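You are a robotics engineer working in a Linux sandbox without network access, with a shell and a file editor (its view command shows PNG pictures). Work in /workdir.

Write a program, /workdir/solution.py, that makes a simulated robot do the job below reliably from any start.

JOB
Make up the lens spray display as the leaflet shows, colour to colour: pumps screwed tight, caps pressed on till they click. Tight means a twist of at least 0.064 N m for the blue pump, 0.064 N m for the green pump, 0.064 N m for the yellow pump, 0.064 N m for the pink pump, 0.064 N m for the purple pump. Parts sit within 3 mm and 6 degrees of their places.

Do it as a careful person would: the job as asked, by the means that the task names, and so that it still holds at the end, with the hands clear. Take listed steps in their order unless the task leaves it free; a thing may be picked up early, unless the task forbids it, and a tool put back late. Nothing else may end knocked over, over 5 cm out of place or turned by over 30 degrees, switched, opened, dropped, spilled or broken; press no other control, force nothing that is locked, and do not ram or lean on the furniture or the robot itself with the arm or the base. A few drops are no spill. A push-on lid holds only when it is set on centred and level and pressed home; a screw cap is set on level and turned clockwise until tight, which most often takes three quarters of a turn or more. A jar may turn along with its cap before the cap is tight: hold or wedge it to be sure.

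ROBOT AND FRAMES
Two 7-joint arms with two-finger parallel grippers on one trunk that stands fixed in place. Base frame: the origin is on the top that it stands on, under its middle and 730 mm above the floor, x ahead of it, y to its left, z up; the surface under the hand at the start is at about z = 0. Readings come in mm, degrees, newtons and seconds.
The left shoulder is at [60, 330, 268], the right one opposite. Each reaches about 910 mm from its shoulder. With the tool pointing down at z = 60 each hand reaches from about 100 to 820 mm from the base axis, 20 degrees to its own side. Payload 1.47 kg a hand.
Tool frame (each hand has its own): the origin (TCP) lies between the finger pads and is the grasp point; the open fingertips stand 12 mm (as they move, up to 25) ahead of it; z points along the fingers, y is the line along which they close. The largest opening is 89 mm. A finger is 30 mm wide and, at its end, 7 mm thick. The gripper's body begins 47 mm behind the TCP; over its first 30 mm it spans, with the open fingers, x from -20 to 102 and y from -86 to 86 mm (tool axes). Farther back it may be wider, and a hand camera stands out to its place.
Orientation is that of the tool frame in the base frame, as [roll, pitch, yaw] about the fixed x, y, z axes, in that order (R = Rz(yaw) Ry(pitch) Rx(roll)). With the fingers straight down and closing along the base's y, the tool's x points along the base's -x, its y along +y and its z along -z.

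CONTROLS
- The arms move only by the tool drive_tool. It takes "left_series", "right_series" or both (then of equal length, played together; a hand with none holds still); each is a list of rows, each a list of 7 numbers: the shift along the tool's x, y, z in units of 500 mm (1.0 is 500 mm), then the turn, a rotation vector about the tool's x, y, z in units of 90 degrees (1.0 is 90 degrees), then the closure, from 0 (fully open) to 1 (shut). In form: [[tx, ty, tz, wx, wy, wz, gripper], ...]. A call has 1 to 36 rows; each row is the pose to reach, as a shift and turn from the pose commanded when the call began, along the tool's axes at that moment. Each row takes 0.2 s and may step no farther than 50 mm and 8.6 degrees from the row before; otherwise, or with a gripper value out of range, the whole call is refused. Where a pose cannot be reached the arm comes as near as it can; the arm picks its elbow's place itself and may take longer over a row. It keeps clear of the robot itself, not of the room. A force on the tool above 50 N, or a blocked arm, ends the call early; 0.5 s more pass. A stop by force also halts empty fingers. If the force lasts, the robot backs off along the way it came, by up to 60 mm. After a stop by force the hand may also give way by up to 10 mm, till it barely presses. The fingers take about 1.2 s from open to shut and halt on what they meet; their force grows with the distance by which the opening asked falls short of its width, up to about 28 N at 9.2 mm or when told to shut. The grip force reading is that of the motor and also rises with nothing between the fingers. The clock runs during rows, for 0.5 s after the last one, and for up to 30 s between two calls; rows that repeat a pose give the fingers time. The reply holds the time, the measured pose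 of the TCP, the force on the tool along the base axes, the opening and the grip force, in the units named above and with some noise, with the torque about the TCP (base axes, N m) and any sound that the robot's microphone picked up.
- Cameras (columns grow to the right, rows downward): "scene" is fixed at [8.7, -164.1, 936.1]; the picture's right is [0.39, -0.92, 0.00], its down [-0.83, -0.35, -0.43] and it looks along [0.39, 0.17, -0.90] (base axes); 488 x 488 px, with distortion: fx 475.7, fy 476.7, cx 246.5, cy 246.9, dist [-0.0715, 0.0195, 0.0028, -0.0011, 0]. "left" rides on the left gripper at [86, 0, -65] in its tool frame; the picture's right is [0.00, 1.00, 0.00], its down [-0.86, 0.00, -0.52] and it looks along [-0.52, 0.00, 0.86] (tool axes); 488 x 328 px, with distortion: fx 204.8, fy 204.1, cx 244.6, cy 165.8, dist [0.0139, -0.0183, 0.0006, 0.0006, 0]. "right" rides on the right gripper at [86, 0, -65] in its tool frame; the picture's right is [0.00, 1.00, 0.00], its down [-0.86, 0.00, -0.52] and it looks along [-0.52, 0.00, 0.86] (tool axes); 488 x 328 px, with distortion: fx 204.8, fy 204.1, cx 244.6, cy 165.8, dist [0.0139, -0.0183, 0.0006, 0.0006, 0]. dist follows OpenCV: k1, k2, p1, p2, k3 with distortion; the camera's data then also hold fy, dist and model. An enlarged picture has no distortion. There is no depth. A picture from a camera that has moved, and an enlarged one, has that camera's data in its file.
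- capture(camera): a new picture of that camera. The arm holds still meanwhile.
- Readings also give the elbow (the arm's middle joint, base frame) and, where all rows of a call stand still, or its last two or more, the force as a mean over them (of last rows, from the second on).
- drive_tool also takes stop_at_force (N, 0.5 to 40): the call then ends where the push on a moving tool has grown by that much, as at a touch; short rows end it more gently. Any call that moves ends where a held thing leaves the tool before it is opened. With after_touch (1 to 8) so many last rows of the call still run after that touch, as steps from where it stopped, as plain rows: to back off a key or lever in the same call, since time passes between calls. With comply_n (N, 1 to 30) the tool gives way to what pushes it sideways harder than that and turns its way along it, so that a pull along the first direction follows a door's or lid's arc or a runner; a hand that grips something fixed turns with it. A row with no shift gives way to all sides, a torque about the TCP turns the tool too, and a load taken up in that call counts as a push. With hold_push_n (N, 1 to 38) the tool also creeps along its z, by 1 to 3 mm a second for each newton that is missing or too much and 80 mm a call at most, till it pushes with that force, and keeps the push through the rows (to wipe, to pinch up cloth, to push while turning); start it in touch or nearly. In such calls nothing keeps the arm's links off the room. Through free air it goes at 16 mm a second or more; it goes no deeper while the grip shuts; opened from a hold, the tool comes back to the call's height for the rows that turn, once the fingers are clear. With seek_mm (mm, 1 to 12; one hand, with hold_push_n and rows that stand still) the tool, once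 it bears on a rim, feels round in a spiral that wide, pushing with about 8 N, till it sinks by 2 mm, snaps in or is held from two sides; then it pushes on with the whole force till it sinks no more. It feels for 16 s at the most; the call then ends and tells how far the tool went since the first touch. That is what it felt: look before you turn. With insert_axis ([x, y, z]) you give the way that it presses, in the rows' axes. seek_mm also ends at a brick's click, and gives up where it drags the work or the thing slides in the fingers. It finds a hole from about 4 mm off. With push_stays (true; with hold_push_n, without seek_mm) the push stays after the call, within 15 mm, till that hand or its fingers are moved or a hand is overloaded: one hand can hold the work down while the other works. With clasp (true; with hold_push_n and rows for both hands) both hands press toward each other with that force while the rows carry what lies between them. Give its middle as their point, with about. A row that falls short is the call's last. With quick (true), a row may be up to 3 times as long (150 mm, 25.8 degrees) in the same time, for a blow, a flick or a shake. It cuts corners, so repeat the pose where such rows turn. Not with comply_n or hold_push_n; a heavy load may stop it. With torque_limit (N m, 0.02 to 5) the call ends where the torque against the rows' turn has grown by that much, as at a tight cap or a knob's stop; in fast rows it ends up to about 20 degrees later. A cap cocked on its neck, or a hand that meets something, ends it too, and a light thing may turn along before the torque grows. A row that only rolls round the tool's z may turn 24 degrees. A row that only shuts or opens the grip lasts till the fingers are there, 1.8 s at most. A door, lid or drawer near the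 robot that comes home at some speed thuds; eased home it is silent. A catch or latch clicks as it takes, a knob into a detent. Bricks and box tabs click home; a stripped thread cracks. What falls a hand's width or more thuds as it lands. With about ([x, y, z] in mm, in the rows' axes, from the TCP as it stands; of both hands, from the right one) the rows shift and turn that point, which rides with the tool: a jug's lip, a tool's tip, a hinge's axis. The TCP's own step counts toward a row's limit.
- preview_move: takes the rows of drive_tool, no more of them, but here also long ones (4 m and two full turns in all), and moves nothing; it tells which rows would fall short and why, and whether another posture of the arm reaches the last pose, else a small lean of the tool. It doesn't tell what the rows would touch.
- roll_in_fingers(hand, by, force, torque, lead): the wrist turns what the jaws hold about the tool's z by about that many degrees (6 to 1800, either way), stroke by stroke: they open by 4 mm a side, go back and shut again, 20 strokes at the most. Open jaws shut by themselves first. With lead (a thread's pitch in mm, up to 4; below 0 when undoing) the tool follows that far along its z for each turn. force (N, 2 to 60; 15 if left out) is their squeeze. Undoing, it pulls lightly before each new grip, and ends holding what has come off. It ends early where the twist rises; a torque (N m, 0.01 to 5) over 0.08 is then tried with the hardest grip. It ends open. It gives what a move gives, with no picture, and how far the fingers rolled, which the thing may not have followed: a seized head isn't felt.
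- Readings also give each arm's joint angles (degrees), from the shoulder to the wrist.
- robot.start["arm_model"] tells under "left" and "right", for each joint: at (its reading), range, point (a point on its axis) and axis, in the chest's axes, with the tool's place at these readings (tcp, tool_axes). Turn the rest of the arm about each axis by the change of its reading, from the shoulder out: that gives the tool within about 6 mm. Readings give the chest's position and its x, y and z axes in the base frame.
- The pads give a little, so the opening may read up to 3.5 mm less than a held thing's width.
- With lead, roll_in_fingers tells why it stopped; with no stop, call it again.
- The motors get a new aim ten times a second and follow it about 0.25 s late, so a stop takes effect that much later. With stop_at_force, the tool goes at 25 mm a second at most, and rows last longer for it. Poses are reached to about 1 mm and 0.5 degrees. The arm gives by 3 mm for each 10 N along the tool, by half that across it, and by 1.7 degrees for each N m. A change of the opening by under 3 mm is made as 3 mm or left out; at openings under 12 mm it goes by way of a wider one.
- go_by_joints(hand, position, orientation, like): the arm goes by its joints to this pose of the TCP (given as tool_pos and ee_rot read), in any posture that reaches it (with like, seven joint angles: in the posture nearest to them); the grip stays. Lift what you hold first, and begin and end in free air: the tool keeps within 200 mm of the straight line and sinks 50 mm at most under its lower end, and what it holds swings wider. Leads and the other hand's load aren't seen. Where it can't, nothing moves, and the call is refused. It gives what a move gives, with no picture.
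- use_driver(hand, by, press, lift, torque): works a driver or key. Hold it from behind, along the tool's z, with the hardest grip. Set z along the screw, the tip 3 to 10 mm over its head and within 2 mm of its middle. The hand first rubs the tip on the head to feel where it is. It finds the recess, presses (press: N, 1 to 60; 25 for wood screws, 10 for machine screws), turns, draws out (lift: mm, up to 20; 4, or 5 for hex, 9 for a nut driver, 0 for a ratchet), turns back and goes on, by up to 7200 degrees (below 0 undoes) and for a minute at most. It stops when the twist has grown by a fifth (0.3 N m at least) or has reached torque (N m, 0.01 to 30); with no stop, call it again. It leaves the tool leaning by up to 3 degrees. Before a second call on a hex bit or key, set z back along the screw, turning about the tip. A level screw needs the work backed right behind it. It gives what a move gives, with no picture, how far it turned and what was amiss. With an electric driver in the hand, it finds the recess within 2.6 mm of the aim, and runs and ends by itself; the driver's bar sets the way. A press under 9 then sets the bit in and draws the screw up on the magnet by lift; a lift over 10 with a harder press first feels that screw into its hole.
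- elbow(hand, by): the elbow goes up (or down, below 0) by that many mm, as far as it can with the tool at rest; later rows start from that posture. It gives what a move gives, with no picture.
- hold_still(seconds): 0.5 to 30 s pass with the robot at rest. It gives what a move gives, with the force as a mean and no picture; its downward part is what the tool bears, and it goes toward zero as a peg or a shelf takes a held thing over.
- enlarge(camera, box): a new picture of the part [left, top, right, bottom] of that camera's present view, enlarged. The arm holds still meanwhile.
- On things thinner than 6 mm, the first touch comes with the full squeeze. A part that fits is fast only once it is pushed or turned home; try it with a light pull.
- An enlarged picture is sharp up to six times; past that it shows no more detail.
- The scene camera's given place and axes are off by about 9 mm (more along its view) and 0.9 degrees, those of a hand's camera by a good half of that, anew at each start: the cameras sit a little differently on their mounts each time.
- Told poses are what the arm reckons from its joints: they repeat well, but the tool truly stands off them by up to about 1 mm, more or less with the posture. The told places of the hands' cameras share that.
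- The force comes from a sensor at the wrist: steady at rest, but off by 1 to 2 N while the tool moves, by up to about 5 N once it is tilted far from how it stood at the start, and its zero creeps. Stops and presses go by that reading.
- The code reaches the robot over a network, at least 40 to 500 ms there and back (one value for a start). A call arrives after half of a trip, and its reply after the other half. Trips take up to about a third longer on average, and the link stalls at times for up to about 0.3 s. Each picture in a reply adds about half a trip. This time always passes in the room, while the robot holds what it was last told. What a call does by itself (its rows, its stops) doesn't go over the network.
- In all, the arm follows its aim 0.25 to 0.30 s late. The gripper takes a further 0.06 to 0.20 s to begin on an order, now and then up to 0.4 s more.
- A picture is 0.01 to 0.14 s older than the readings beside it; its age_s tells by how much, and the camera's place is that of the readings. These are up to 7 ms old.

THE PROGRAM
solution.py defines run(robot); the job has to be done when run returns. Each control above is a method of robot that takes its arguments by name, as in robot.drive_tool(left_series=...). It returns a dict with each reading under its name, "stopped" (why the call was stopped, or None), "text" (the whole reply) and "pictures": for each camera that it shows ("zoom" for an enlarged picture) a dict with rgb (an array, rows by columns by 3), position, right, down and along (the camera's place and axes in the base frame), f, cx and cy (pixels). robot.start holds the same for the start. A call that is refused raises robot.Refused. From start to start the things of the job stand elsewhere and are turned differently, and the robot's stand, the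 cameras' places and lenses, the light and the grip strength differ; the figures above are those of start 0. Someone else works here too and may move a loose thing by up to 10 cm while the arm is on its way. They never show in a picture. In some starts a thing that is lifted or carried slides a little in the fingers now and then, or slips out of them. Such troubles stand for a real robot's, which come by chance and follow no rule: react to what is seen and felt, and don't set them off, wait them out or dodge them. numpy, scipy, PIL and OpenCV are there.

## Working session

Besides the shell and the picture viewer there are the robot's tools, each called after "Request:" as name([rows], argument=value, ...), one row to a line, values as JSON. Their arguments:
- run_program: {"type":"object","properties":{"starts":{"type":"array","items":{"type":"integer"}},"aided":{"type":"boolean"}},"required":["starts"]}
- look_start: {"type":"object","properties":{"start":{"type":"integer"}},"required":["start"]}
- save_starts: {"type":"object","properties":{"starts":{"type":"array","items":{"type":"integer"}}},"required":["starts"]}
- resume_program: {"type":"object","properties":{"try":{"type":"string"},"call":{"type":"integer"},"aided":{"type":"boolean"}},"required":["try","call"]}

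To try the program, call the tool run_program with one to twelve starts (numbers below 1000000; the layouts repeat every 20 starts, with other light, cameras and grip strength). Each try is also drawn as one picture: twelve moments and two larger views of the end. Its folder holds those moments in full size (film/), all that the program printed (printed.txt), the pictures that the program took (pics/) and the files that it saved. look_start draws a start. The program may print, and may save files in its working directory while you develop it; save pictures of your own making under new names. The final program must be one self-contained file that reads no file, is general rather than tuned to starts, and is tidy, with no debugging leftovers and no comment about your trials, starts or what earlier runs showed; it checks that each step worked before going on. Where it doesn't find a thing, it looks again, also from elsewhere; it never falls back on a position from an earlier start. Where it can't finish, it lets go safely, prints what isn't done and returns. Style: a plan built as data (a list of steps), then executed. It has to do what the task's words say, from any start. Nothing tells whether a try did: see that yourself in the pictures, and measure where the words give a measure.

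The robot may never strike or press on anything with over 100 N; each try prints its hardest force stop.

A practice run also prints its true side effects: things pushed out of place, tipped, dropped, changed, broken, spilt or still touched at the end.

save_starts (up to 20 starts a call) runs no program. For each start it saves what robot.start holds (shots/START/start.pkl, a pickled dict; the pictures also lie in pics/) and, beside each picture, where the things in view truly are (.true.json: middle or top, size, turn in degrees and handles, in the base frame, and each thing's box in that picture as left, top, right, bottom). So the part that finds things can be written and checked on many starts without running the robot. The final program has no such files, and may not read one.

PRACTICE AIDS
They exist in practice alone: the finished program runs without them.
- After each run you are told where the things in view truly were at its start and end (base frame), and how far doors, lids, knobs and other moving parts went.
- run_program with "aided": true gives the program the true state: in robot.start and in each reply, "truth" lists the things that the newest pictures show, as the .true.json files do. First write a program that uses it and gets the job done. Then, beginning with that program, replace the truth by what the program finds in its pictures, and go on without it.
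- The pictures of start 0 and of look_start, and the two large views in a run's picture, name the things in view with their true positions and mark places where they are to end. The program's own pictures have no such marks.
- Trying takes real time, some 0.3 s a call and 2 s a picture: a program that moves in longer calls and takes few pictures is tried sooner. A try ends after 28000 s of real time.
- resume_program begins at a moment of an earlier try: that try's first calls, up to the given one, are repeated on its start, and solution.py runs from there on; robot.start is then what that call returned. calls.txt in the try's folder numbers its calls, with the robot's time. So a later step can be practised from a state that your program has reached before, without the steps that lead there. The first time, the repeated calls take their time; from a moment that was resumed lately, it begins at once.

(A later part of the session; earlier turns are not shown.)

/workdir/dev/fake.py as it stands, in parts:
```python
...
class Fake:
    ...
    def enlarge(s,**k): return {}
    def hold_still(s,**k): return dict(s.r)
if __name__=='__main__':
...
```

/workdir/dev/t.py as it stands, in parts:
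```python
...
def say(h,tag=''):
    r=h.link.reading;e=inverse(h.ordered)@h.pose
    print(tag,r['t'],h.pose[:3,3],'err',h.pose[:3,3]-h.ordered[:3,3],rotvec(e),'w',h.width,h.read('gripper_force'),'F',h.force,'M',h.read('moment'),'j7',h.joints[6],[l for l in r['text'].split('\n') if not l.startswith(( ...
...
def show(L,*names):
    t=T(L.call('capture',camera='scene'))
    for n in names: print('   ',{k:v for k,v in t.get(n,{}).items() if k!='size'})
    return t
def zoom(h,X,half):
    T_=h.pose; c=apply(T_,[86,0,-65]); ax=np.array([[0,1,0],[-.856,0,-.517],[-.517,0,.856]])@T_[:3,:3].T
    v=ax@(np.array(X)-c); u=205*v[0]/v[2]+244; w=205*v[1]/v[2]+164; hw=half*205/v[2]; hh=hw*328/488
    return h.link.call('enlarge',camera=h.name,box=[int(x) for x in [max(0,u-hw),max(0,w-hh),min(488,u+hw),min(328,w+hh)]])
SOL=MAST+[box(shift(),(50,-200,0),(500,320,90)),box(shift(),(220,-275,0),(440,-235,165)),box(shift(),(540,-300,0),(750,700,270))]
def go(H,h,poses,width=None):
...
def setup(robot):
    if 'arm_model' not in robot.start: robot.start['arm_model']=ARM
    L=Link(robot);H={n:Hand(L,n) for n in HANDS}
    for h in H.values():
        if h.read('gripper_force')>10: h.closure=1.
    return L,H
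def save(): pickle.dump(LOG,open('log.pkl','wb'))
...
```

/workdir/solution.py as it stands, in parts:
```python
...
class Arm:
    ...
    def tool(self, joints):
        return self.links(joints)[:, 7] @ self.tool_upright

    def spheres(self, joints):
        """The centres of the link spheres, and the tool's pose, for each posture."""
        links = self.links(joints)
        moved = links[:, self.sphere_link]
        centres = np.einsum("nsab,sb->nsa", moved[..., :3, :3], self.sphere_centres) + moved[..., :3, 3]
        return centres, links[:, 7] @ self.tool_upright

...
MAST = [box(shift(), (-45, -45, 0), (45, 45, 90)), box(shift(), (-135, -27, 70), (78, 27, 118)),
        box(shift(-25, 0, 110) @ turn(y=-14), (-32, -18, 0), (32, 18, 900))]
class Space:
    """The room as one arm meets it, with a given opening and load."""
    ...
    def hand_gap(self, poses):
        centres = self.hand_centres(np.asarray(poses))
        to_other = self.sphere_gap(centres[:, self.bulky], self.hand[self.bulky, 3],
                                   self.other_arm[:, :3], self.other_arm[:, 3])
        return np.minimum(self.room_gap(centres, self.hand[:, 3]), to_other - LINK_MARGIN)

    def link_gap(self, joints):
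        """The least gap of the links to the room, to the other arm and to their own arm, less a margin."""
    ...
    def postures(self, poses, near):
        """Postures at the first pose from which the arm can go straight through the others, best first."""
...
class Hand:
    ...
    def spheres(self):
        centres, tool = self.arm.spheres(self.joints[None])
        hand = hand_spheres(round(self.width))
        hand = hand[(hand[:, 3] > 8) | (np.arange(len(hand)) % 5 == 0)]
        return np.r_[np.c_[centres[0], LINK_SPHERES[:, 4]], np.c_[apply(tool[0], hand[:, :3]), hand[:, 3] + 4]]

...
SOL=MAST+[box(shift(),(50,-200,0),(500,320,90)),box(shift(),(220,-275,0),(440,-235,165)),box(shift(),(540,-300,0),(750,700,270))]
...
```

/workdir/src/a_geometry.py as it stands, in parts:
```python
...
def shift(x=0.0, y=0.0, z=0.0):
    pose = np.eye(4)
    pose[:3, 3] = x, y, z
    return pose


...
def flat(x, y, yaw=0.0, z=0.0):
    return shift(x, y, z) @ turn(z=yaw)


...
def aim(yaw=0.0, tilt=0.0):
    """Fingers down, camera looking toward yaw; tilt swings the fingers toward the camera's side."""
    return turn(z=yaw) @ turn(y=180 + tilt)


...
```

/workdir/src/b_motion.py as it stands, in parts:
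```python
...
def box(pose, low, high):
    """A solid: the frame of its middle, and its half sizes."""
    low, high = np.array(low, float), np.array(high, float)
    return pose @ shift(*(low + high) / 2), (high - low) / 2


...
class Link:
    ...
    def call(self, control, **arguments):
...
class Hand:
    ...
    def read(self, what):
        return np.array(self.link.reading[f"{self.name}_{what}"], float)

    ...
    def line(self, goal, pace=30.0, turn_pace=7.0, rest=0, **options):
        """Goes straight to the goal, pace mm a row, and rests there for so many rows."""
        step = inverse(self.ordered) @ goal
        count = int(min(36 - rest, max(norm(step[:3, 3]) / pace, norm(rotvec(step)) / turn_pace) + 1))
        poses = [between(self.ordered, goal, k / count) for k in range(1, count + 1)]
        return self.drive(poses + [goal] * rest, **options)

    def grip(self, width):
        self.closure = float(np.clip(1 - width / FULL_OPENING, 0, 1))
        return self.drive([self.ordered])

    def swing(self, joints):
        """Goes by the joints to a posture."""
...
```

View /workdir/shots/2/pics/000_scene.png

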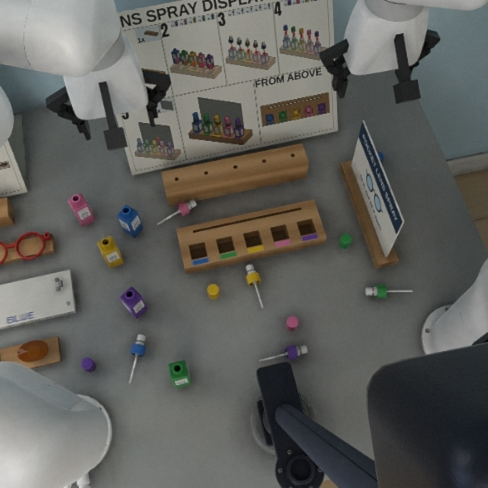

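```bash
cd /workdir && ls runs/010_start2 runs/011_start2; cat runs/010_start2/printed.txt | cut -c1-260 | head -60; cat runs/006_start2/printed.txt | cut -c1-260 | head -40
```

```text
runs/010_start2:
calls.txt
film
film.png
log.pkl
pics
printed.txt
solution.py

runs/011_start2:
calls.txt
film
film.png
log.pkl
pics
printed.txt
solution.py
plan 16 2 0.10217452049255371 0.07463741302490234
   like [  67.84  -34.95  -18.03  164.18  -68.08   24.32 -102.63] got [-2.34  0.35  2.13  0.22  1.48 -1.22 -1.07]
swing 55.9 [303.  -38.4 197.5] err [ 0.31 -0.09  0.47] [-0.03 -0.   -0.15] w 22.7 26.2 F [-0.4 -0.1  0.6] M [ 0.01  0.   -0.01] j7 -103.7 []
56 57.4 [303.  -38.3 163.3] err [0.31 0.01 0.27] [ 0.1  0.  -0. ] w 22.7 25.3 F [-0.5 -0.5  0.5] M [ 0.04 -0.01  0.02] j7 -89.8 []
(0, 0, 0) 58.5 [302.9 -38.3 163.4] err [0.21 0.01 0.37] [0.1 0.  0. ] w 22.7 26.1 F [-0.6 -0.6  0.4] M [ 0.05 -0.03  0.02] j7 -89.9 []
(0.3, 0, 0) 59.6 [302.9 -38.3 163.4] err [-0.09  0.01  0.37] [ 0.1  0.  -0. ] w 22.7 25.9 F [-0.5 -0.5  0.4] M [ 0.04 -0.01  0.03] j7 -89.9 []
(0.3, 0, 0) 60.7 [302.9 -38.3 163.4] err [-0.39  0.01  0.37] [ 0.1  0.  -0. ] w 22.7 26.4 F [-0.5 -0.5  0.5] M [ 0.03 -0.01  0.02] j7 -89.9 []
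(0.3, 0, 0) 61.8 [303.7 -38.6 163.2] err [ 0.11 -0.29  0.17] [ 0.1  0.  -0. ] w 22.7 25.4 F [-0.3 -0.7  0.4] M [0.06 0.   0.05] j7 -89.9 []
(0.3, 0, 0) 62.9 [303.7 -38.6 163.2] err [-0.19 -0.29  0.17] [ 0.1  0.  -0. ] w 22.7 25.6 F [-0.4 -0.6  0.5] M [0.05 0.   0.03] j7 -89.9 []
(-0.3, 0, 0) 64.1 [303.7 -38.6 163.2] err [ 0.11 -0.29  0.17] [ 0.1  0.  -0. ] w 22.7 26.1 F [-0.4 -0.6  0.4] M [ 0.05 -0.01  0.04] j7 -89.9 []
(-0.3, 0, 0) 65.3 [303.7 -38.6 163.2] err [ 0.41 -0.29  0.17] [ 0.1  0.  -0. ] w 22.7 25.5 F [-0.3 -0.6  0.4] M [0.05 0.01 0.04] j7 -89.9 []
(-0.3, 0, 0) 66.4 [302.8 -38.2 163.3] err [-0.19  0.11  0.27] [ 0.1  0.  -0. ] w 22.7 25.5 F [-0.3 -0.7  0.3] M [ 0.06 -0.01  0.04] j7 -89.8 []
(-0.3, 0, 0) 67.6 [302.8 -38.2 163.3] err [0.11 0.11 0.27] [ 0.1  0.  -0. ] w 22.7 25.6 F [-0.3 -0.7  0.3] M [ 0.07 -0.01  0.04] j7 -89.8 []
(0, 0.5, 0) 68.6 [302.8 -38.2 163.3] err [ 0.11 -0.39  0.27] [0.1 0.  0. ] w 22.7 25.6 F [-0.1 -0.8  0.4] M [0.07 0.01 0.06] j7 -89.8 []
(0, 0.5, 0) 69.7 [302.9 -37.2 163.2] err [0.21 0.11 0.17] [ 0.1  0.  -0. ] w 22.7 26.3 F [-0.5 -0.6  0.3] M [ 0.05 -0.03  0.02] j7 -89.6 []
(0, -0.5, 0) 70.7 [303.  -37.2 163.2] err [0.31 0.61 0.17] [ 0.1  0.  -0. ] w 22.7 25.9 F [-0.5 -0.6  0.3] M [ 0.06 -0.03  0.02] j7 -89.6 []
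(0, -0.5, 0) 71.8 [303.1 -38.2 163.1] err [0.41 0.11 0.07] [ 0.1  0.  -0. ] w 22.7 26.5 F [-0.4 -0.4  0.5] M [0.02 0.   0.01] j7 -89.8 []
5 75.2 [302.7 -37.8 112.5] err [0.01 0.51 0.47] [-0.  0. -0.] w 22.7 26.3 F [-0.1 -0.4  1. ] M [-0.01  0.06  0.02] j7 -59.4 []
-10 77.6 [303.  -37.8 107.7] err [0. 0. 0.] [0. 0. 0.] w 22.7 26.0 F [-0.2 -0.6  0.7] M [0.04 0.02 0.04] j7 -56.6 ["stopped in row 5 (right hand): the force on the tool changed by as much as was asked; the commanded pose now lies on the row's line, as far alon
    {'name': 'green pump', 'centre': [319.0, -29.0, 78.0], 'yaw': -150.0, 'tilt': 0, 'foot_top_z': [37.0, 119.0]}
    {'name': 'yellow bottle', 'centre': [318.0, -30.0, 47.0], 'yaw': -90.0, 'tilt': 0, 'foot_top_z': [8.0, 85.0]}
open 80.0 [303.  -37.9 107.7] err [ 0.  -0.1  0. ] [0. 0. 0.] w 33.9 0.1 F [-0.1 -0.5  0.3] M [0.05 0.01 0.04] j7 -56.6 []
    {'name': 'green pump', 'centre': [317.0, -31.0, 67.0], 'yaw': -150.0, 'tilt': 0, 'foot_top_z': [26.0, 108.0]}
    {'name': 'yellow bottle', 'centre': [318.0, -30.0, 47.0], 'yaw': -90.0, 'tilt': 0, 'foot_top_z': [8.0, 85.0]}
plan 21 2 0.04559516906738281 0.009121894836425781
   like [  68.18  -11.62  -18.2   136.14   -4.4    54.99 -127.14] got [-1.48  0.22  1.5  -0.14  0.3   0.01 -0.06]
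swing 85.1 [318.2 -29.  184.7] err [-0.1  0.3 -0.3] [0.1 0.  0.1] w 33.9 0.1 F [ 0.2 -0.3  0.5] M [0.05 0.02 0.  ] j7 -127.2 []
gbj right 1.5 [299.9, -380.2, 349.2] [ 300 -380  350] [58.6, -65.2, -33.2, 131.1, -31.2, 107.0, -147.0] None []
gbj left 7.1 [347.9, 221.4, 199.6] [348. 221. 200.] [-52.4, -65.6, 56.4, 145.7, 49.6, 86.5, 79.6] None []
left t 8.7 width 50 -> 50.1 0.0 [0.1, 0.1, 0.2] None ["left joints allow a turn about the tool's z of: [360.0, -10.0]"]
left t 10.6 -> [346.9 220.5  66.3] err [-1.1 -0.5  0.3] [0.1 0.2 0.1] w 50.1 gf 0.0 F [-0.1, 0.3, 0.3] M [-0.05, -0.01, 0.0] None ["left joints allow a turn about the tool's z of: [280.0, 0.0]"]
zoom left [136, 153, 357, 302] 2.19 times; it has an f, cx and cy of its own
left t 13.3 width 0 -> 28.0 26.1 [-0.1, 0.1, 0.4] None ["left joints allow a turn about the tool's z of: [280.0, 0.0]"]
left t 14.8 -> [348.2 220.9 149.6] err [ 0.2 -0.1 -0.4] [ 0.1  0.2 -0. ] w 28.0 gf 25.4 F [0.2, -0.1, -0.2] M [0.03, 0.03, 0.0] None ["left joints allow a turn about the tool's z of: [350.0, 0.0]"]
zoom left [144, 144, 345, 279] 2.42 times; it has an f, cx and cy of its own
left t 18.0 -> [318.7 -30.7 150.9] err [ 1.2 -0.7  0.9] [-0.   0.  -0.2] w 28.0 gf 25.8 F [0.0, -0.3, 0.1] M [0.04, 0.0, 0.0] None ["left joints allow a turn about the tool's z of: [310.0, -20.0]"]
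left t 19.5 -> [317.4 -28.9 100.2] err [-0.1  1.1  0.2] [-0.   0.  -0.2] w 28.0 gf 26.0 F [0.0, 0.0, -0.3] M [0.01, 0.01, 0.0] None ["left joints allow a turn about the tool's z of: [310.0, -10.0]"]
zoom left [162, 127, 327, 238] 2.95 times; it has an f, cx and cy of its own
left t 22.3 -> [317.6 -29.3  74.3] err [ 0.1  0.7 14.3] [ 0.1 -0.3  0.3] w 28.0 gf 26.0 F [-0.8, 0.4, 1.2] M [0.04, 0.0, 0.01] stopped in row 2 (left hand): the force on the tool changed by as much as was asked; the commanded pose now lies on the row's line, a
[-0.5, 0.6, 0.4] [317.7, -29.4, 74.3]
    {'name': 'yellow bottle', 'centre': [318.0, -30.0, 47.0], 'size': [28.0, 28.0, 77.0], 'yaw': -90.0, 'tilt': 0, 'foot_top_z': [8.0, 85.0]}
    {'name': 'counter block', 'centre': [330.0, -30.0, 14.0], 'size': [260.0, 80.0, 28.0], 'yaw': -90.0, 'tilt': 0, 'foot_top_z': [0.0, 28.0]}
left t 25.6 width 45 -> 45.1 0.0 [-0.5, 0.4, 0.1] None ["left joints allow a turn about the tool's z of: [310.0, 0.0]"]
left t 27.4 -> [317.2 -29.7 200.4] err [-0.3  0.3  0.4] [-0.3  0.1 -0.2] w 45.1 gf 0.1 F [0.0, 0.1, -0.1] M [-0.01, 0.0, 0.0] None ["left joints allow a turn about the tool's z of: [310.0, -50.0]"]
    {'name': 'yellow bottle', 'centre': [318.0, -30.0, 47.0], 'size': [28.0, 28.0, 77.0], 'yaw': -90.0, 'tilt': 0, 'foot_top_z': [8.0, 85.0]}
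    {'name': 'counter block', 'centre': [330.0, -30.0, 14.0], 'size': [260.0, 80.0, 28.0], 'yaw': -90.0, 'tilt': 0, 'foot_top_z': [0.0, 28.0]}
    {'name': 'green pump', 'centre': [171.0, -241.0, 12.0], 'size': [23.0, 23.0, 82.0], 'yaw': 77.0, 'tilt': 90, 'foot_top_z': [0.0, 23.0]}
gbj left 30.0 [299.5, 380.2, 349.8] [300 380 350] [-71.7, -59.5, 30.4, 132.0, 26.6, 102.1, 131.0] None []
77.0
gbj right 31.9 [191.0, -240.7, 199.9] [ 191. -241.  200.] [58.5, -76.8, -17.4, 168.1, -17.1, 88.2, -125.0] None []
zoom right [193, 70, 295, 139] 4.74 times; it has an f, cx and cy of its own
```

```bash
cd /workdir && for d in 007 008 010; do echo "=== $d"; sed -n '/^def run/,$p' runs/${d}_start2/solution.py; done
```

```text
=== 007
def run(robot):
    b=B(robot); h='right'
    ax=Rz(77)@[1.,0,0]; G=np.array([171,-241,11.7])+ax*(15.25+5)+[.3,.7,0]
    th=50; R=down(77,th); g=np.array([-8,0,25-6.5])
    p=G-R@g
    gbj(b,h,p+[0,0,130],R)
    b.width(h,40)
    b.move(h,p+[0,0,30],R)
    fine(b,h,p,R)
    zoom(b,h,G,60)
    b.width(h,0)
    b.move(h,p+[0,0,200],R)
    zoom(b,h,G+[0,0,200]-ax*20,60)
    R=down(0,th-90); N=np.array([318.3,-29.3,85])
    p=N+[0,0,13]-R@g
    gbj(b,h,p+[0,0,90],R)
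    fine(b,h,p+[0,0,56],R)
    zoom(b,h,N+[0,0,30],70)
    b.move(h,p+[0,0,5],R,stop_at_force=3)
    zoom(b,h,N+[0,0,10],50)
    b.move(h,p+[0,0,-10],R,stop_at_force=3,step=3)
    zoom(b,h,N+[0,0,10],50)
    show(b,'green pump','yellow bottle')
    b.width(h,34)
    zoom(b,h,N+[0,0,10],50)
    show(b,'green pump','yellow bottle')
    p,_=b.pose(h)
    b.move(h,p+[-20,0,50],R)
    gbj(b,h,N+[0,0,100],down(0))
    zoom(b,h,N+[0,0,10],50)
    b.save()
=== 008
def run(robot):
    b=B(robot); h='right'
    ax=Rz(77)@[1.,0,0]; G=np.array([171,-241,11.7])+ax*(15.25+5)+[.3,.7,0]
    th=50; R=down(77,th); g=np.array([-8,0,25-6.5])
    p=G-R@g
    gbj(b,h,p+[0,0,130],R)
    b.width(h,40)
    b.move(h,p+[0,0,30],R)
    fine(b,h,p,R)
    zoom(b,h,G,60)
    b.width(h,0)
    b.move(h,p+[0,0,200],R)
    zoom(b,h,G+[0,0,200]-ax*20,60)
    R=down(0,th-90); N=np.array([318.3,-29.3,85])
    p=N+[0,0,13]-R@g
    gbj(b,h,p+[0,0,90],R)
    fine(b,h,p+[0,0,56],R)
    zoom(b,h,N+[0,0,30],70)
    b.move(h,p+[0,0,5],R,stop_at_force=3)
    zoom(b,h,N+[0,0,10],50)
    b.move(h,p+[0,0,-10],R,stop_at_force=3,step=3)
    zoom(b,h,N+[0,0,10],50)
    show(b,'green pump','yellow bottle')
    b.width(h,34)
    zoom(b,h,N+[0,0,10],50)
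    show(b,'green pump','yellow bottle')
    p,_=b.pose(h)
    b.move(h,p+[-20,0,50],R)
    gbj(b,h,N+[0,0,100],down(0))
    zoom(b,h,N+[0,0,10],50)
    b.save()
=== 010
def run(robot):
  try:
    L,H=setup(robot);h=H['right']
    th=50; g=shift(8,0,-25+6.5)
    N=np.array([318.3,-29.3,85]); P=shift(*N)@shift(z=13)@aim(30,th-90)@g
    up=lambda d:shift(z=d)@P
    go(H,h,[up(90),P])
    h.line(up(56),rest=1);say(h,'56')
    for d in ((0,0,0),(.3,0,0),(.3,0,0),(.3,0,0),(.3,0,0),(-.3,0,0),(-.3,0,0),(-.3,0,0),(-.3,0,0),(0,.5,0),(0,.5,0),(0,-.5,0),(0,-.5,0)):
        h.line(shift(*d)@h.ordered);say(h,str(d))
    zoom(h,N+[0,0,30],70)
    h.line(up(5),stop_at_force=3);say(h,'5')
    zoom(h,N+[0,0,10],50)
    h.line(up(-10),pace=2,stop_at_force=3);say(h,'-10')
    zoom(h,N+[0,0,10],50)
    show(L,'green pump','yellow bottle')
    h.grip(34);say(h,'open')
    zoom(h,N+[0,0,10],50)
    show(L,'green pump','yellow bottle')
    h.line(shift(z=20)@h.ordered@shift(z=-50))
    Q=shift(*N)@aim(0)
    go(H,h,[shift(z=100)@Q,Q])
    zoom(h,N+[0,0,10],50)
  finally: save()
```

```bash
cd /workdir && cat > dev/e2.py <<'EOF'
def run(robot):
  try:
    L,H=setup(robot);l,h=H['left'],H['right']
    go(H,h,[shift(250,-400,330)@aim(0)])
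    G=shift(108,142,66)@aim(-178+180)
    go(H,l,[shift(z=130)@G,G]);l.grip(50);l.line(G,rest=1);l.grip(0);say(l,'grip');l.line(shift(z=130)@G)
    N=np.array([318,20,85.])
    P=shift(318,20,74)@aim(90)
    go(H,l,[shift(z=120)@P,P]);l.line(shift(z=26)@P,rest=1);l.line(shift(z=-5)@P,stop_at_force=5);say(l,'seat');l.grip(45);l.line(shift(z=130)@P)
    go(H,l,[shift(300,380,350)@aim(0)])
    th=50; g=shift(8,0,-25+6.5)
    G=flat(171.3,-240.3,77,11.7)@shift(x=20.25)@aim(0,th)@g
    go(H,h,[shift(z=150)@G,G]);h.grip(40);h.line(shift(z=30)@G);h.line(G,rest=1);h.grip(0);say(h,'pump');h.line(shift(z=200)@G)
    P=shift(*N)@shift(z=13)@aim(30,th-90)@g
    up=lambda d:shift(z=d)@P
    go(H,h,[up(90),P])
    h.line(up(56),rest=1);say(h,'56')
    h.line(up(5),stop_at_force=3);say(h,'5')
    h.line(up(-12),pace=2,stop_at_force=3);say(h,'-10')
    t=lambda:show(L,'green pump','green bottle','counter block')
    t()
    h.grip(34);say(h,'open')
    h.line(shift(z=20)@h.ordered@shift(z=-50))
    Q=shift(N[0],N[1],102.5)@aim(0)
    go(H,h,[shift(z=80)@Q,Q])
    zoom(h,N,50);t()
    h.line(Q,stop_at_force=4);say(h,'down')
    zoom(h,N,50)
    for i in range(2):
        r=L.call('roll_in_fingers',hand='right',by=540,force=15,torque=.07,lead=3);say(h,'roll');print(r['text']);h.ordered=h.pose
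        t()
    zoom(h,N,50)
  finally: save()
EOF
cat src/a_geometry.py src/b_motion.py dev/t.py dev/e2.py > solution.py
sed -i 's/    def hold_still(s,\*\*k): return dict(s.r)/    def hold_still(s,**k): return dict(s.r)\n    def roll_in_fingers(s,**k): return dict(s.r)/' dev/fake.py
python3 dev/fake.py | cut -c1-150 | tail -30
```

```text
plan 32 2 0.013148069381713867 0.004150867462158203
   like [  57.65  -77.83  -29.85  137.47  -32.38  114.68 -144.06] got [0. 0. 0. 0. 0. 0. 0.]
swing 1.6704505957117501 [ 249.84 -400.1   330.  ] err [-0.16 -0.1  -0.  ] [ 0.   -0.    0.02] w 88.8 0.0 F [0. 0. 0.] M [0. 0. 0.] j7 -144.0595668236Traceback (most recent call last):
  File "/workdir/dev/fake.py", line 33, in <module>
    g['run'](Fake(g,st))
    ~~~~~~~~^^^^^^^^^^^^
  File "<string>", line 503, in run
  File "<string>", line 487, in go
UnboundLocalError: cannot access local variable 'path' where it is not associated with a value
```

```bash
cd /workdir && python3 - <<'EOF'
s=open('dev/e2.py').read()
s=s.replace("G=shift(108,142,66)@aim(-178+180)","G=shift(108,142,66)@aim(-88)")
open('dev/e2.py','w').write(s)
EOF
cat src/a_geometry.py src/b_motion.py dev/t.py dev/e2.py > solution.py; python3 dev/fake.py 2>&1| cut -c1-150 | tail -30
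```

```text
plan 32 2 0.01263880729675293 0.005149126052856445
   like [  57.65  -77.83  -29.85  137.47  -32.38  114.68 -144.06] got [0. 0. 0. 0. 0. 0. 0.]
swing 1.6704505957117501 [ 249.84 -400.1   330.  ] err [-0.16 -0.1  -0.  ] [ 0.   -0.    0.02] w 88.8 0.0 F [0. 0. 0.] M [0. 0. 0.] j7 -144.0595668236
Traceback (most recent call last):
  File "/workdir/dev/fake.py", line 33, in <module>
    g['run'](Fake(g,st))
    ~~~~~~~~^^^^^^^^^^^^
  File "<string>", line 503, in run
  File "<string>", line 487, in go
UnboundLocalError: cannot access local variable 'path' where it is not associated with a value
```

```bash
cd /workdir && cat > /tmp/q.py <<'EOF'
import pickle,sys
sys.path.insert(0,'dev')
from fake import Fake
g={};exec(open('solution.py').read(),g);globals().update(g)
st=pickle.load(open('shots/2/start.pkl','rb'))
L,H=setup(Fake(g,st));l=H['left'];h=H['right']
go(H,h,[shift(250,-400,330)@aim(0)])
for tilt in (0,20,40):
  for y in (-178,-88,2,92):
    G=shift(108,142,66)@aim(y,tilt)
    for sol in (SOL,MAST):
        S=Space(l.arm,sol,h.spheres(),50)
        print(tilt,y,len(S.postures([shift(z=130)@G,G],l.joints)),len(S.postures([G],l.joints)),S.hand_gap([G]),end=' | ')
    print()
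EOF
python3 /tmp/q.py
```

```text
plan 32 2 0.012352228164672852 0.003946781158447266
   like [  57.65  -77.83  -29.85  137.47  -32.38  114.68 -144.06] got [0. 0. 0. 0. 0. 0. 0.]
swing 1.6704505957117501 [ 249.84 -400.1   330.  ] err [-0.16 -0.1  -0.  ] [ 0.   -0.    0.02] w 88.8 0.0 F [0. 0. 0.] M [0. 0. 0.] j7 -144.0595668236704 ['']
0 -178 0 0 [-46.59] | 0 -178 0 0 [40.] | 
0 -88 0 0 [-46.59] | 0 -88 0 0 [40.] | 
0 2 0 0 [-46.59] | 0 2 0 0 [40.] | 
0 92 0 0 [-46.59] | 0 92 0 0 [25.07] | 
20 -178 0 0 [-47.58] | 20 -178 0 0 [40.] | 
20 -88 19 18 [-47.58] | 20 -88 19 18 [34.82] | 
20 2 1 3 [-47.58] | 20 2 1 3 [40.] | 
20 92 0 0 [-47.58] | 20 92 0 0 [40.] | 
40 -178 1 1 [-46.84] | 40 -178 1 1 [38.55] | 
40 -88 8 7 [-46.84] | 40 -88 8 7 [11.84] | 
40 2 21 21 [-46.84] | 40 2 21 21 [39.84] | 
40 92 0 0 [-46.84] | 40 92 0 0 [39.84] | 
```

```bash
cd /workdir && python3 - <<'EOF'
s=open('dev/e2.py').read()
s=s.replace("G=shift(108,142,66)@aim(-88)","G=shift(108,142,62)@aim(-88,20)").replace("P=shift(318,20,74)@aim(90)","P=shift(318,20,70)@aim(-90,20)")
open('dev/e2.py','w').write(s)
EOF
cat src/a_geometry.py src/b_motion.py dev/t.py dev/e2.py > solution.py; python3 dev/fake.py 2>&1| cut -c1-150 | tail -30
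```

```text
plan 32 2 0.013012409210205078 0.004168510437011719
   like [  57.65  -77.83  -29.85  137.47  -32.38  114.68 -144.06] got [0. 0. 0. 0. 0. 0. 0.]
swing 1.6704505957117501 [ 249.84 -400.1   330.  ] err [-0.16 -0.1  -0.  ] [ 0.   -0.    0.02] w 88.8 0.0 F [0. 0. 0.] M [0. 0. 0.] j7 -144.0595668236
plan 16 2 0.024367809295654297 0.007227659225463867
   like [ 129.71  -51.32  -42.29  151.89  -25.66   92.37 -158.51] got [0. 0. 0. 0. 0. 0. 0.]
swing 4.167313604813367 [108.06 141.96 192.  ] err [ 0.06 -0.04  0.  ] [-0.01 -0.    0.02] w 88.8 0.1 F [0. 0. 0.] M [0. 0. 0.] j7 -158.50698026830537
grip 7.867313604813369 [108.06 141.96  62.  ] err [ 0.06 -0.04  0.  ] [-0.01 -0.    0.02] w 0.0 0.1 F [0. 0. 0.] M [0. 0. 0.] j7 -159.39600309649956 [
plan 16 2 0.022182464599609375 0.021465063095092773
   like [ 84.07   3.14 -28.15 118.86  -9.96  75.28 149.68] got [0. 0. 0. 0. 0. 0. 0.]
swing 15.703648246512845 [318.01  19.87 190.  ] err [ 0.01 -0.13  0.  ] [-0.01  0.    0.02] w 0.0 0.1 F [0. 0. 0.] M [0. 0. 0.] j7 149.68021238949174 
seat 18.50364824651284 [318.01  19.87  65.  ] err [ 0.01 -0.13  0.  ] [-0.01  0.    0.02] w 0.0 0.1 F [0. 0. 0.] M [0. 0. 0.] j7 148.2009412773789 [''
plan 32 2 0.010998010635375977 0.019515514373779297
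   like [  61.83  -66.57  -33.65  130.52  -32.49  108.8  -144.61] got [0. 0. 0. 0. 0. 0. 0.]
swing 27.007954967172076 [300.15 379.88 350.  ] err [ 0.15 -0.12 -0.  ] [-0.   -0.    0.02] w 45.0 0.1 F [0. 0. 0.] M [0. 0. 0.] j7 -144.612517710842 
Traceback (most recent call last):
  File "/workdir/dev/fake.py", line 33, in <module>
    g['run'](Fake(g,st))
    ~~~~~~~~^^^^^^^^^^^^
  File "<string>", line 510, in run
  File "<string>", line 487, in go
UnboundLocalError: cannot access local variable 'path' where it is not associated with a value
```

```bash
cd /workdir && python3 - <<'EOF'
s=open('dev/t.py').read()
s=s.replace("SOL=MAST+[box(shift(),(50,-200,0),(500,320,90)),box(shift(),(220,-275,0),(440,-235,165)),","SOL=MAST+[box(shift(),(230,-170,0),(500,320,90)),box(shift(),(228,-257,0),(432,-246,165)),")
open('dev/t.py','w').write(s)
EOF
cat src/a_geometry.py src/b_motion.py dev/t.py dev/e2.py > solution.py; python3 dev/fake.py 2>&1| cut -c1-150 | tail -12
```

```text
swing 15.703648246512845 [318.01  19.87 190.  ] err [ 0.01 -0.13  0.  ] [-0.01  0.    0.02] w 0.0 0.1 F [0. 0. 0.] M [0. 0. 0.] j7 149.68021238949174 
seat 18.50364824651284 [318.01  19.87  65.  ] err [ 0.01 -0.13  0.  ] [-0.01  0.    0.02] w 0.0 0.1 F [0. 0. 0.] M [0. 0. 0.] j7 148.2009412773789 [''
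plan 32 2 0.010892391204833984 0.017283201217651367
   like [  61.83  -66.57  -33.65  130.52  -32.49  108.8  -144.61] got [0. 0. 0. 0. 0. 0. 0.]
swing 27.007954967172076 [300.15 379.88 350.  ] err [ 0.15 -0.12 -0.  ] [-0.   -0.    0.02] w 45.0 0.1 F [0. 0. 0.] M [0. 0. 0.] j7 -144.612517710842 
Traceback (most recent call last):
  File "/workdir/dev/fake.py", line 33, in <module>
    g['run'](Fake(g,st))
    ~~~~~~~~^^^^^^^^^^^^
  File "<string>", line 510, in run
  File "<string>", line 487, in go
UnboundLocalError: cannot access local variable 'path' where it is not associated with a value
```

```bash
cd /workdir && cat > /tmp/q.py <<'EOF'
import pickle,sys
sys.path.insert(0,'dev')
from fake import Fake
g={};exec(open('solution.py').read(),g);globals().update(g)
st=pickle.load(open('shots/2/start.pkl','rb'))
L,H=setup(Fake(g,st));l=H['left'];h=H['right']
go(H,h,[shift(250,-400,330)@aim(0)])
go(H,l,[shift(300,380,350)@aim(0)])
for th in (20,30,40,50,60):
    G=flat(171.3,-240.3,77,11.7)@shift(x=20.25)@aim(0,th)@shift(8,0,-25+6.5)
    S=Space(h.arm,SOL,l.spheres(),40)
    print(th,len(S.postures([shift(z=150)@G,G],l.joints)),len(S.postures([shift(z=100)@G,G],l.joints)),len(S.postures([G],l.joints)),S.hand_gap([G]))
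EOF
python3 /tmp/q.py | tail -5
```

```text
20 12 11 3 [4.91]
30 23 21 15 [0.83]
40 10 10 8 [-10.83]
50 0 0 0 [-20.5]
60 0 0 0 [-23.52]
```

```bash
cd /workdir && sed -i 's/box(shift(),(230,-170,0),(500,320,90))/box(shift(),(290,-160,0),(500,320,90))/' dev/t.py && cat src/a_geometry.py src/b_motion.py dev/t.py dev/e2.py > solution.py; python3 dev/fake.py 2>&1| cut -c1-150 | tail -12
```

```text
    {}
down 55.200349833926715 [318.01  19.87 102.5 ] err [ 0.01 -0.13  0.  ] [-0.    0.    0.02] w 34.00000000000001 0.0 F [0. 0. 0.] M [0. 0. 0.] j7 -127.5
roll 55.200349833926715 [318.01  19.87 102.5 ] err [ 0.01 -0.13  0.  ] [-0.    0.    0.02] w 34.00000000000001 0.0 F [0. 0. 0.] M [0. 0. 0.] j7 -127.5

    {}
    {}
    {}
roll 55.200349833926715 [318.01  19.87 102.5 ] err [0. 0. 0.] [ 0. -0.  0.] w 34.00000000000001 0.0 F [0. 0. 0.] M [0. 0. 0.] j7 -127.58188836359982 [

    {}
    {}
    {}
```

Request:
run_program(starts=[2], aided=true)

```text
start 2: the program crashed; ended at 14 s after 7 calls; force stops 0; side effects: green bottle is still touched; picture: runs/012_start2/film.png
truly, at the start (base frame, mm): counter block middle [330.0, -30.0, 14.0], turned -90.0 degrees; blue bottle middle [401.0, 178.0, 39.0], turned 44.0 degrees; green bottle middle [108.0, 142.0, 39.0], turned -178.0 degrees; yellow bottle middle [348.0, 221.0, 39.0], turned -76.0 degrees; pink bottle middle [445.0, 262.0, 39.0], turned 110.0 degrees; purple bottle middle [246.0, 195.0, 39.0], turned -147.0 degrees; header card middle [330.0, -253.0, 83.0], turned 0.0 degrees; blue pump middle [156.0, 211.0, 12.0], turned -24.0 degrees; blue cap middle [436.0, -311.0, 12.0], turned 51.0 degrees; green pump middle [171.0, -241.0, 12.0], turned 77.0 degrees; green cap middle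 [281.0, -195.0, 12.0], turned 25.0 degrees; yellow pump middle [234.0, -15.0, 12.0], turned 3.0 degrees; yellow cap middle [243.0, 59.0, 12.0], turned -6.0 degrees; pink pump middle [410.0, 94.0, 12.0], turned -69.0 degrees; pink cap middle [154.0, -59.0, 12.0], turned 90.0 degrees; purple pump middle [106.0, -30.0, 12.0], turned -89.0 degrees
truly, at the end (base frame, mm): counter block middle [330.0, -30.0, 14.0], turned -90.0 degrees; blue bottle middle [401.0, 178.0, 39.0], turned 44.0 degrees; yellow bottle middle [348.0, 221.0, 39.0], turned -76.0 degrees; pink bottle middle [445.0, 262.0, 39.0], turned 110.0 degrees; purple bottle middle [246.0, 195.0, 39.0], turned -147.0 degrees; header card middle [330.0, -253.0, 83.0], turned 0.0 degrees; blue pump middle [156.0, 211.0, 12.0], turned -24.0 degrees; blue cap middle [436.0, -311.0, 12.0], turned 51.0 degrees; green pump middle [171.0, -241.0, 12.0], turned 77.0 degrees; green cap middle [281.0, -195.0, 12.0], turned 25.0 degrees; yellow pump middle [234.0, -15.0, 12.0], turned 3.0 degrees; yellow cap middle [243.0, 59.0, 12.0], turned -6.0 degrees; pink pump middle [410.0, 94.0, 12.0], turned -69.0 degrees; pink cap middle [154.0, -59.0, 12.0], turned 90.0 degrees; purple pump middle [106.0, -30.0, 12.0], turned -89.0 degrees; purple cap middle [164.0, 289.0, 12.0], turned 177.0 degrees
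plan 32 2 0.01646566390991211 0.00516819953918457
   like [  57.65  -77.83  -29.85  137.47  -32.38  114.68 -144.06] got [-0.75  0.63 -0.05 -0.07  0.38 -0.38 -0.74]
swing 2.6 [ 250.1 -400.2  330.4] err [ 0.1 -0.2  0.4] [ 0.   0.2 -0. ] w 88.8 0.0 F [0.1 0.  0.2] M [0.02 0.01 0.  ] j7 -144.8 []
plan 16 2 0.02466297149658203 0.0064601898193359375
   like [ 129.71  -51.32  -42.29  151.89  -25.66   92.37 -158.51] got [-2.21  1.32  1.49  0.31  1.16 -0.97 -1.59]
swing 5.3 [107.8 142.2 191.3] err [-0.2  0.2 -0.7] [ 0.1 -0.  -0. ] w 88.8 0.0 F [-0.2 -0.3  0.8] M [ 0.01 -0.03 -0.01] j7 -160.1 []
grip 11.2 [108.4 142.1  62.3] err [0.4 0.1 0.3] [ 0.1  0.  -0. ] w 28.0 26.0 F [-0.4 -0.1  0.6] M [-0.01 -0.06 -0.02] j7 -161.9 []
plan 16 2 0.04726696014404297 0.048935890197753906
Traceback (most recent call last):
  File "solution.py", line 506, in run
    go(H,l,[shift(z=120)@P,P]);l.line(shift(z=26)@P,rest=1);l.line(shift(z=-5)@P,stop_at_force=5);say(l,'seat');l.grip(45);l.line(shift(z=130)@P)
    ~~^^^^^^^^^^^^^^^^^^^^^^^^
  File "solution.py", line 489, in go
    h.swing(q);print('   like',q,'got',h.joints-q);say(h,'swing')
    ~~~~~~~^^^
  File "solution.py", line 455, in swing
    reply = self.link.call("go_by_joints", hand=self.name, position=pose[:3, 3].tolist(),
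  File "solution.py", line 465, in call
    r=_call(self,control,**k);LOG.append((control,k,r));return r
  File "solution.py", line 385, in call
    raise Trouble(f"{control} was refused: {why}") from None
<run_path>.Trouble: go_by_joints was refused: it found no way there; nothing moved
```

```bash
cd /workdir && cat > /tmp/q.py <<'EOF'
import pickle,sys
sys.path.insert(0,'dev')
from fake import Fake
g={};exec(open('solution.py').read(),g);globals().update(g)
st=pickle.load(open('shots/2/start.pkl','rb'))
L,H=setup(Fake(g,st));l=H['left'];h=H['right']
lg=pickle.load(open('runs/012_start2/log.pkl','rb'))
a=np.array(lg[-1][2]['left_joint angles']);print(lg[-1][2]['text'])
b=np.array([84.07,3.14,-28.15,118.86,-9.96,75.28,149.68])
q=np.linspace(a,b,15);T_=l.arm.tool(q)
S=Space(l.arm,MAST,h.spheres(),28)
for x,t,gp,hg in zip(q,T_,S.link_gap(q),S.hand_gap(T_)): print(x,t[:3,3],t[:3,2],gp,hg)
EOF
python3 /tmp/q.py
```

```text
t: 13.1
left_tool_pos: [107.4, 142.4, 191.9]
left_ee_rot: [-179.9, -20.0, 91.9]
left_contact_force: [-0.4, -0.1, 0.7]
left_moment: [-0.02, -0.06, -0.02]
left_gripper_width: 28.0
left_gripper_force: 25.7
left_joint angles: [126.9, -49.6, -40.2, 152.1, -24.1, 91.3, -160.6]
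left_elbow: [204.9, 466.9, 487.9]
right_tool_pos: [250.4, -399.9, 330.4]
right_ee_rot: [180.0, -0.2, -179.9]
right_contact_force: [0.1, 0.1, 0.3]
right_moment: [-0.01, 0.01, 0.0]
right_gripper_width: 88.8
right_gripper_force: 0.1
right_joint angles: [56.9, -77.1, -29.9, 137.4, -32.0, 114.2, -144.8]
right_elbow: [-68.0, -575.0, 378.1]
left joints allow a turn about the tool's z of: [60.0, -360.0]
chest position: [0.1, 0.2, 267.9]
chest axes: [[1.0, 0.0, 0.0], [0.0, 1.0, 0.0], [0.0, 0.0, 1.0]]
[ 126.9  -49.6  -40.2  152.1  -24.1   91.3 -160.6] [107.61 142.2  192.4 ] [-0.01  0.34 -0.94] 32.0 40.0
[ 123.84  -45.83  -39.34  149.73  -23.09   90.16 -138.44] [119.19 131.51 198.32] [-0.02  0.34 -0.94] 32.0 40.0
[ 120.78  -42.07  -38.48  147.35  -22.08   89.01 -116.27] [131.22 120.92 203.67] [-0.02  0.33 -0.94] 32.0 40.0
[117.72 -38.3  -37.62 144.98 -21.07  87.87 -94.11] [143.73 110.47 208.33] [-0.02  0.33 -0.94] 32.0 40.0
[114.66 -34.53 -36.76 142.6  -20.06  86.72 -71.95] [156.74 100.17 212.23] [-0.02  0.33 -0.95] 32.0 40.0
[111.6  -30.76 -35.9  140.23 -19.05  85.58 -49.79] [170.28  90.06 215.27] [-0.01  0.32 -0.95] 32.0 40.0
[108.54 -27.   -35.04 137.85 -18.04  84.43 -27.62] [184.38  80.21 217.35] [-0.01  0.32 -0.95] 32.0 40.0
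[105.48 -23.23 -34.17 135.48 -17.03  83.29  -5.46] [199.06  70.65 218.39] [-0.01  0.32 -0.95] 32.0 40.0
[102.43 -19.46 -33.31 133.11 -16.02  82.15  16.7 ] [214.33  61.48 218.31] [-0.01  0.32 -0.95] 32.0 40.0
[ 99.37 -15.7  -32.45 130.73 -15.01  81.    38.87] [230.21  52.78 217.01] [-0.    0.32 -0.95] 32.0 40.0
[ 96.31 -11.93 -31.59 128.36 -14.    79.86  61.03] [246.68  44.64 214.42] [ 0.    0.33 -0.95] 32.0 40.0
[ 93.25  -8.16 -30.73 125.98 -12.99  78.71  83.19] [263.73  37.17 210.49] [ 0.    0.33 -0.94] 32.0 40.0
[ 90.19  -4.39 -29.87 123.61 -11.98  77.57 105.35] [281.34  30.49 205.14] [ 0.    0.33 -0.94] 32.0 40.0
[ 87.13  -0.63 -29.01 121.23 -10.97  76.42 127.52] [299.45  24.7  198.34] [ 0.    0.34 -0.94] 32.0 40.0
[ 84.07   3.14 -28.15 118.86  -9.96  75.28 149.68] [318.    19.93 190.04] [ 0.    0.34 -0.94] 32.0 40.0
```

```bash
cd /workdir && cat > dev/e3.py <<'EOF'
def run(robot):
  try:
    L,H=setup(robot);l,h=H['left'],H['right']
    a=l.joints;b=np.array([84.07,3.14,-28.15,118.86,-9.96,75.28,149.68])
    def tr(q,tag):
        t0=L.reading['t']
        try: l.swing(q);print(tag,'ok',l.joints-q,L.reading['t']-t0);return True
        except Trouble as e: print(tag,e);return False
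    for d in (310,270,230,200,170):
        if tr(a+[0,0,0,0,0,0,d],f'j7 {d}'): tr(a,'back');break
    for k in (1,.9,.8,.7,.6,.5):
        if tr(a+(b-a)*k,f'part {k}'):
            tr(b,'rest');break
  finally: save()
EOF
cat src/a_geometry.py src/b_motion.py dev/t.py dev/e3.py > solution.py; python3 dev/fake.py 2>&1| cut -c1-150 | tail -12
```

```text
j7 310 ok [0. 0. 0. 0. 0. 0. 0.] 6.166666666666667
back ok [0. 0. 0. 0. 0. 0. 0.] 6.166666666666667
part 1 ok [0. 0. 0. 0. 0. 0. 0.] 6.026333333333335
rest ok [0. 0. 0. 0. 0. 0. 0.] 1.0
```

Request:
resume_program(try="012_start2", call=6, aided=true)

```text
start 2: the program ran to its end; ended at 17 s after 11 calls; force stops 0; side effects: green bottle is still touched; picture: runs/013_start2/film.png
truly, at the start (base frame, mm): counter block middle [330.0, -30.0, 14.0], turned -90.0 degrees; blue bottle middle [401.0, 178.0, 39.0], turned 44.0 degrees; green bottle middle [108.0, 142.0, 39.0], turned -178.0 degrees; yellow bottle middle [348.0, 221.0, 39.0], turned -76.0 degrees; pink bottle middle [445.0, 262.0, 39.0], turned 110.0 degrees; purple bottle middle [246.0, 195.0, 39.0], turned -147.0 degrees; header card middle [330.0, -253.0, 83.0], turned 0.0 degrees; blue pump middle [156.0, 211.0, 12.0], turned -24.0 degrees; blue cap middle [436.0, -311.0, 12.0], turned 51.0 degrees; green pump middle [171.0, -241.0, 12.0], turned 77.0 degrees; green cap middle [281.0, -195.0, 12.0], turned 25.0 degrees; yellow pump middle [234.0, -15.0, 12.0], turned 3.0 degrees; yellow cap middle [243.0, 59.0, 12.0], turned -6.0 degrees; pink pump middle [410.0, 94.0, 12.0], turned -69.0 degrees; pink cap middle [154.0, -59.0, 12.0], turned 90.0 degrees; purple pump middle [106.0, -30.0, 12.0], turned -89.0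 degrees
truly, at the end (base frame, mm): counter block middle [330.0, -30.0, 14.0], turned -90.0 degrees; blue bottle middle [401.0, 178.0, 39.0], turned 44.0 degrees; yellow bottle middle [348.0, 221.0, 39.0], turned -76.0 degrees; pink bottle middle [445.0, 262.0, 39.0], turned 110.0 degrees; purple bottle middle [246.0, 195.0, 39.0], turned -147.0 degrees; header card middle [330.0, -253.0, 83.0], turned 0.0 degrees; blue pump middle [156.0, 211.0, 12.0], turned -24.0 degrees; blue cap middle [436.0, -311.0, 12.0], turned 51.0 degrees; green pump middle [171.0, -241.0, 12.0], turned 77.0 degrees; green cap middle [281.0, -195.0, 12.0], turned 25.0 degrees; yellow pump middle [234.0, -15.0, 12.0], turned 3.0 degrees; yellow cap middle [243.0, 59.0, 12.0], turned -6.0 degrees; pink pump middle [410.0, 94.0, 12.0], turned -69.0 degrees; pink cap middle [154.0, -59.0, 12.0], turned 90.0 degrees; purple pump middle [106.0, -30.0, 12.0], turned -89.0 degrees; purple cap middle [164.0, 289.0, 12.0], turned 177.0 degrees
j7 310 go_by_joints was refused: it found no way there; nothing moved
j7 270 go_by_joints was refused: it found no way there; nothing moved
j7 230 go_by_joints was refused: it found no way there; nothing moved
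j7 200 go_by_joints was refused: it found no way there; nothing moved
j7 170 go_by_joints was refused: it found no way there; nothing moved
part 1 go_by_joints was refused: it found no way there; nothing moved
part 0.9 go_by_joints was refused: it found no way there; nothing moved
part 0.8 go_by_joints was refused: it found no way there; nothing moved
part 0.7 go_by_joints was refused: it found no way there; nothing moved
part 0.6 go_by_joints was refused: it found no way there; nothing moved
part 0.5 go_by_joints was refused: it found no way there; nothing moved
```

```bash
cd /workdir && cat > dev/e3.py <<'EOF'
def run(robot):
  try:
    L,H=setup(robot);l,h=H['left'],H['right']
    a=l.joints;b=np.array([84.07,3.14,-28.15,118.86,-9.96,75.28,149.68])
    def tr(q,tag):
        t0=L.reading['t']
        try: l.swing(q);print(tag,'ok',l.joints-q,L.reading['t']-t0);return True
        except Trouble as e: print(tag,e);return False
    for d in (140,110,80,50,20,5):
        if tr(a+[0,0,0,0,0,0,d],f'j7 {d}'): tr(a,'back');break
    for k in (.4,.3,.2,.1):
        if tr(a+(b-a)*k,f'part {k}'):
            tr(a,'back');break
    c=b.copy();c[6]=a[6]
    tr(c,'no j7')
    for d in (310,270,230,200,170,140,110,80,50,20,5):
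        if tr(c+[0,0,0,0,0,0,d],f'j7 {d}'): break
  finally: save()
EOF
cat src/a_geometry.py src/b_motion.py dev/t.py dev/e3.py > solution.py; python3 dev/fake.py 2>&1| cut -c1-150 | tail -12
```

```text
j7 140 ok [0. 0. 0. 0. 0. 0. 0.] 3.3333333333333335
back ok [0. 0. 0. 0. 0. 0. 0.] 3.3333333333333335
part 0.4 ok [0. 0. 0. 0. 0. 0. 0.] 3.010533333333334
back ok [0. 0. 0. 0. 0. 0. 0.] 3.010533333333333
no j7 ok [0. 0. 0. 0. 0. 0. 0.] 1.7361666666666657
j7 310 ok [0. 0. 0. 0. 0. 0. 0.] 6.166666666666668
```

Request:
resume_program(try="012_start2", call=6, aided=true)

```text
start 2: the program ran to its end; ended at 35 s after 11 calls; force stops 0; side effects: green bottle is still touched; picture: runs/014_start2/film.png
truly, at the start (base frame, mm): counter block middle [330.0, -30.0, 14.0], turned -90.0 degrees; blue bottle middle [401.0, 178.0, 39.0], turned 44.0 degrees; green bottle middle [108.0, 142.0, 39.0], turned -178.0 degrees; yellow bottle middle [348.0, 221.0, 39.0], turned -76.0 degrees; pink bottle middle [445.0, 262.0, 39.0], turned 110.0 degrees; purple bottle middle [246.0, 195.0, 39.0], turned -147.0 degrees; header card middle [330.0, -253.0, 83.0], turned 0.0 degrees; blue pump middle [156.0, 211.0, 12.0], turned -24.0 degrees; blue cap middle [436.0, -311.0, 12.0], turned 51.0 degrees; green pump middle [171.0, -241.0, 12.0], turned 77.0 degrees; green cap middle [281.0, -195.0, 12.0], turned 25.0 degrees; yellow pump middle [234.0, -15.0, 12.0], turned 3.0 degrees; yellow cap middle [243.0, 59.0, 12.0], turned -6.0 degrees; pink pump middle [410.0, 94.0, 12.0], turned -69.0 degrees; pink cap middle [154.0, -59.0, 12.0], turned 90.0 degrees; purple pump middle [106.0, -30.0, 12.0], turned -89.0 degrees
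truly, at the end (base frame, mm): counter block middle [330.0, -30.0, 14.0], turned -90.0 degrees; blue bottle middle [401.0, 178.0, 39.0], turned 44.0 degrees; green bottle middle [313.0, 33.0, 171.0], turned 38.0 degrees; yellow bottle middle [348.0, 221.0, 39.0], turned -76.0 degrees; pink bottle middle [445.0, 262.0, 39.0], turned 110.0 degrees; purple bottle middle [246.0, 195.0, 39.0], turned -147.0 degrees; header card middle [330.0, -253.0, 83.0], turned 0.0 degrees; blue pump middle [156.0, 211.0, 12.0], turned -24.0 degrees; blue cap middle [436.0, -311.0, 12.0], turned 51.0 degrees; green pump middle [171.0, -241.0, 12.0], turned 77.0 degrees; green cap middle [281.0, -195.0, 12.0], turned 25.0 degrees; yellow pump middle [234.0, -15.0, 12.0], turned 3.0 degrees; yellow cap middle [243.0, 59.0, 12.0], turned -6.0 degrees; pink pump middle [410.0, 94.0, 12.0], turned -69.0 degrees; pink cap middle [154.0, -59.0, 12.0], turned 90.0 degrees; purple pump middle [106.0, -30.0, 12.0], turned -89.0 degrees
j7 140 go_by_joints was refused: it found no way there; nothing moved
j7 110 ok [-3.8  2.2  2.8  0.3  1.8 -1.2 -2.7] 3.5999999999999996
back ok [-2.1  1.3  1.6  0.1  1.1 -0.7 -1.5] 3.1999999999999993
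part 0.4 ok [-4.27  1.1   3.38  0.2   1.64 -0.79 -1.81] 3.400000000000002
back ok [-2.2  1.   1.6  0.3  1.  -0.8 -1.5] 3.599999999999998
no j7 ok [ 0.43 -0.14 -0.45  0.14 -0.04 -0.18  0.1 ] 2.1000000000000014
j7 310 go_by_joints was refused: it found no way there; nothing moved
j7 270 go_by_joints was refused: it found no way there; nothing moved
j7 230 go_by_joints was refused: it found no way there; nothing moved
j7 200 go_by_joints was refused: it found no way there; nothing moved
j7 170 ok [-6.37 -0.14  6.65  0.04 -0.64 -0.08  0.3 ] 5.700000000000003
```

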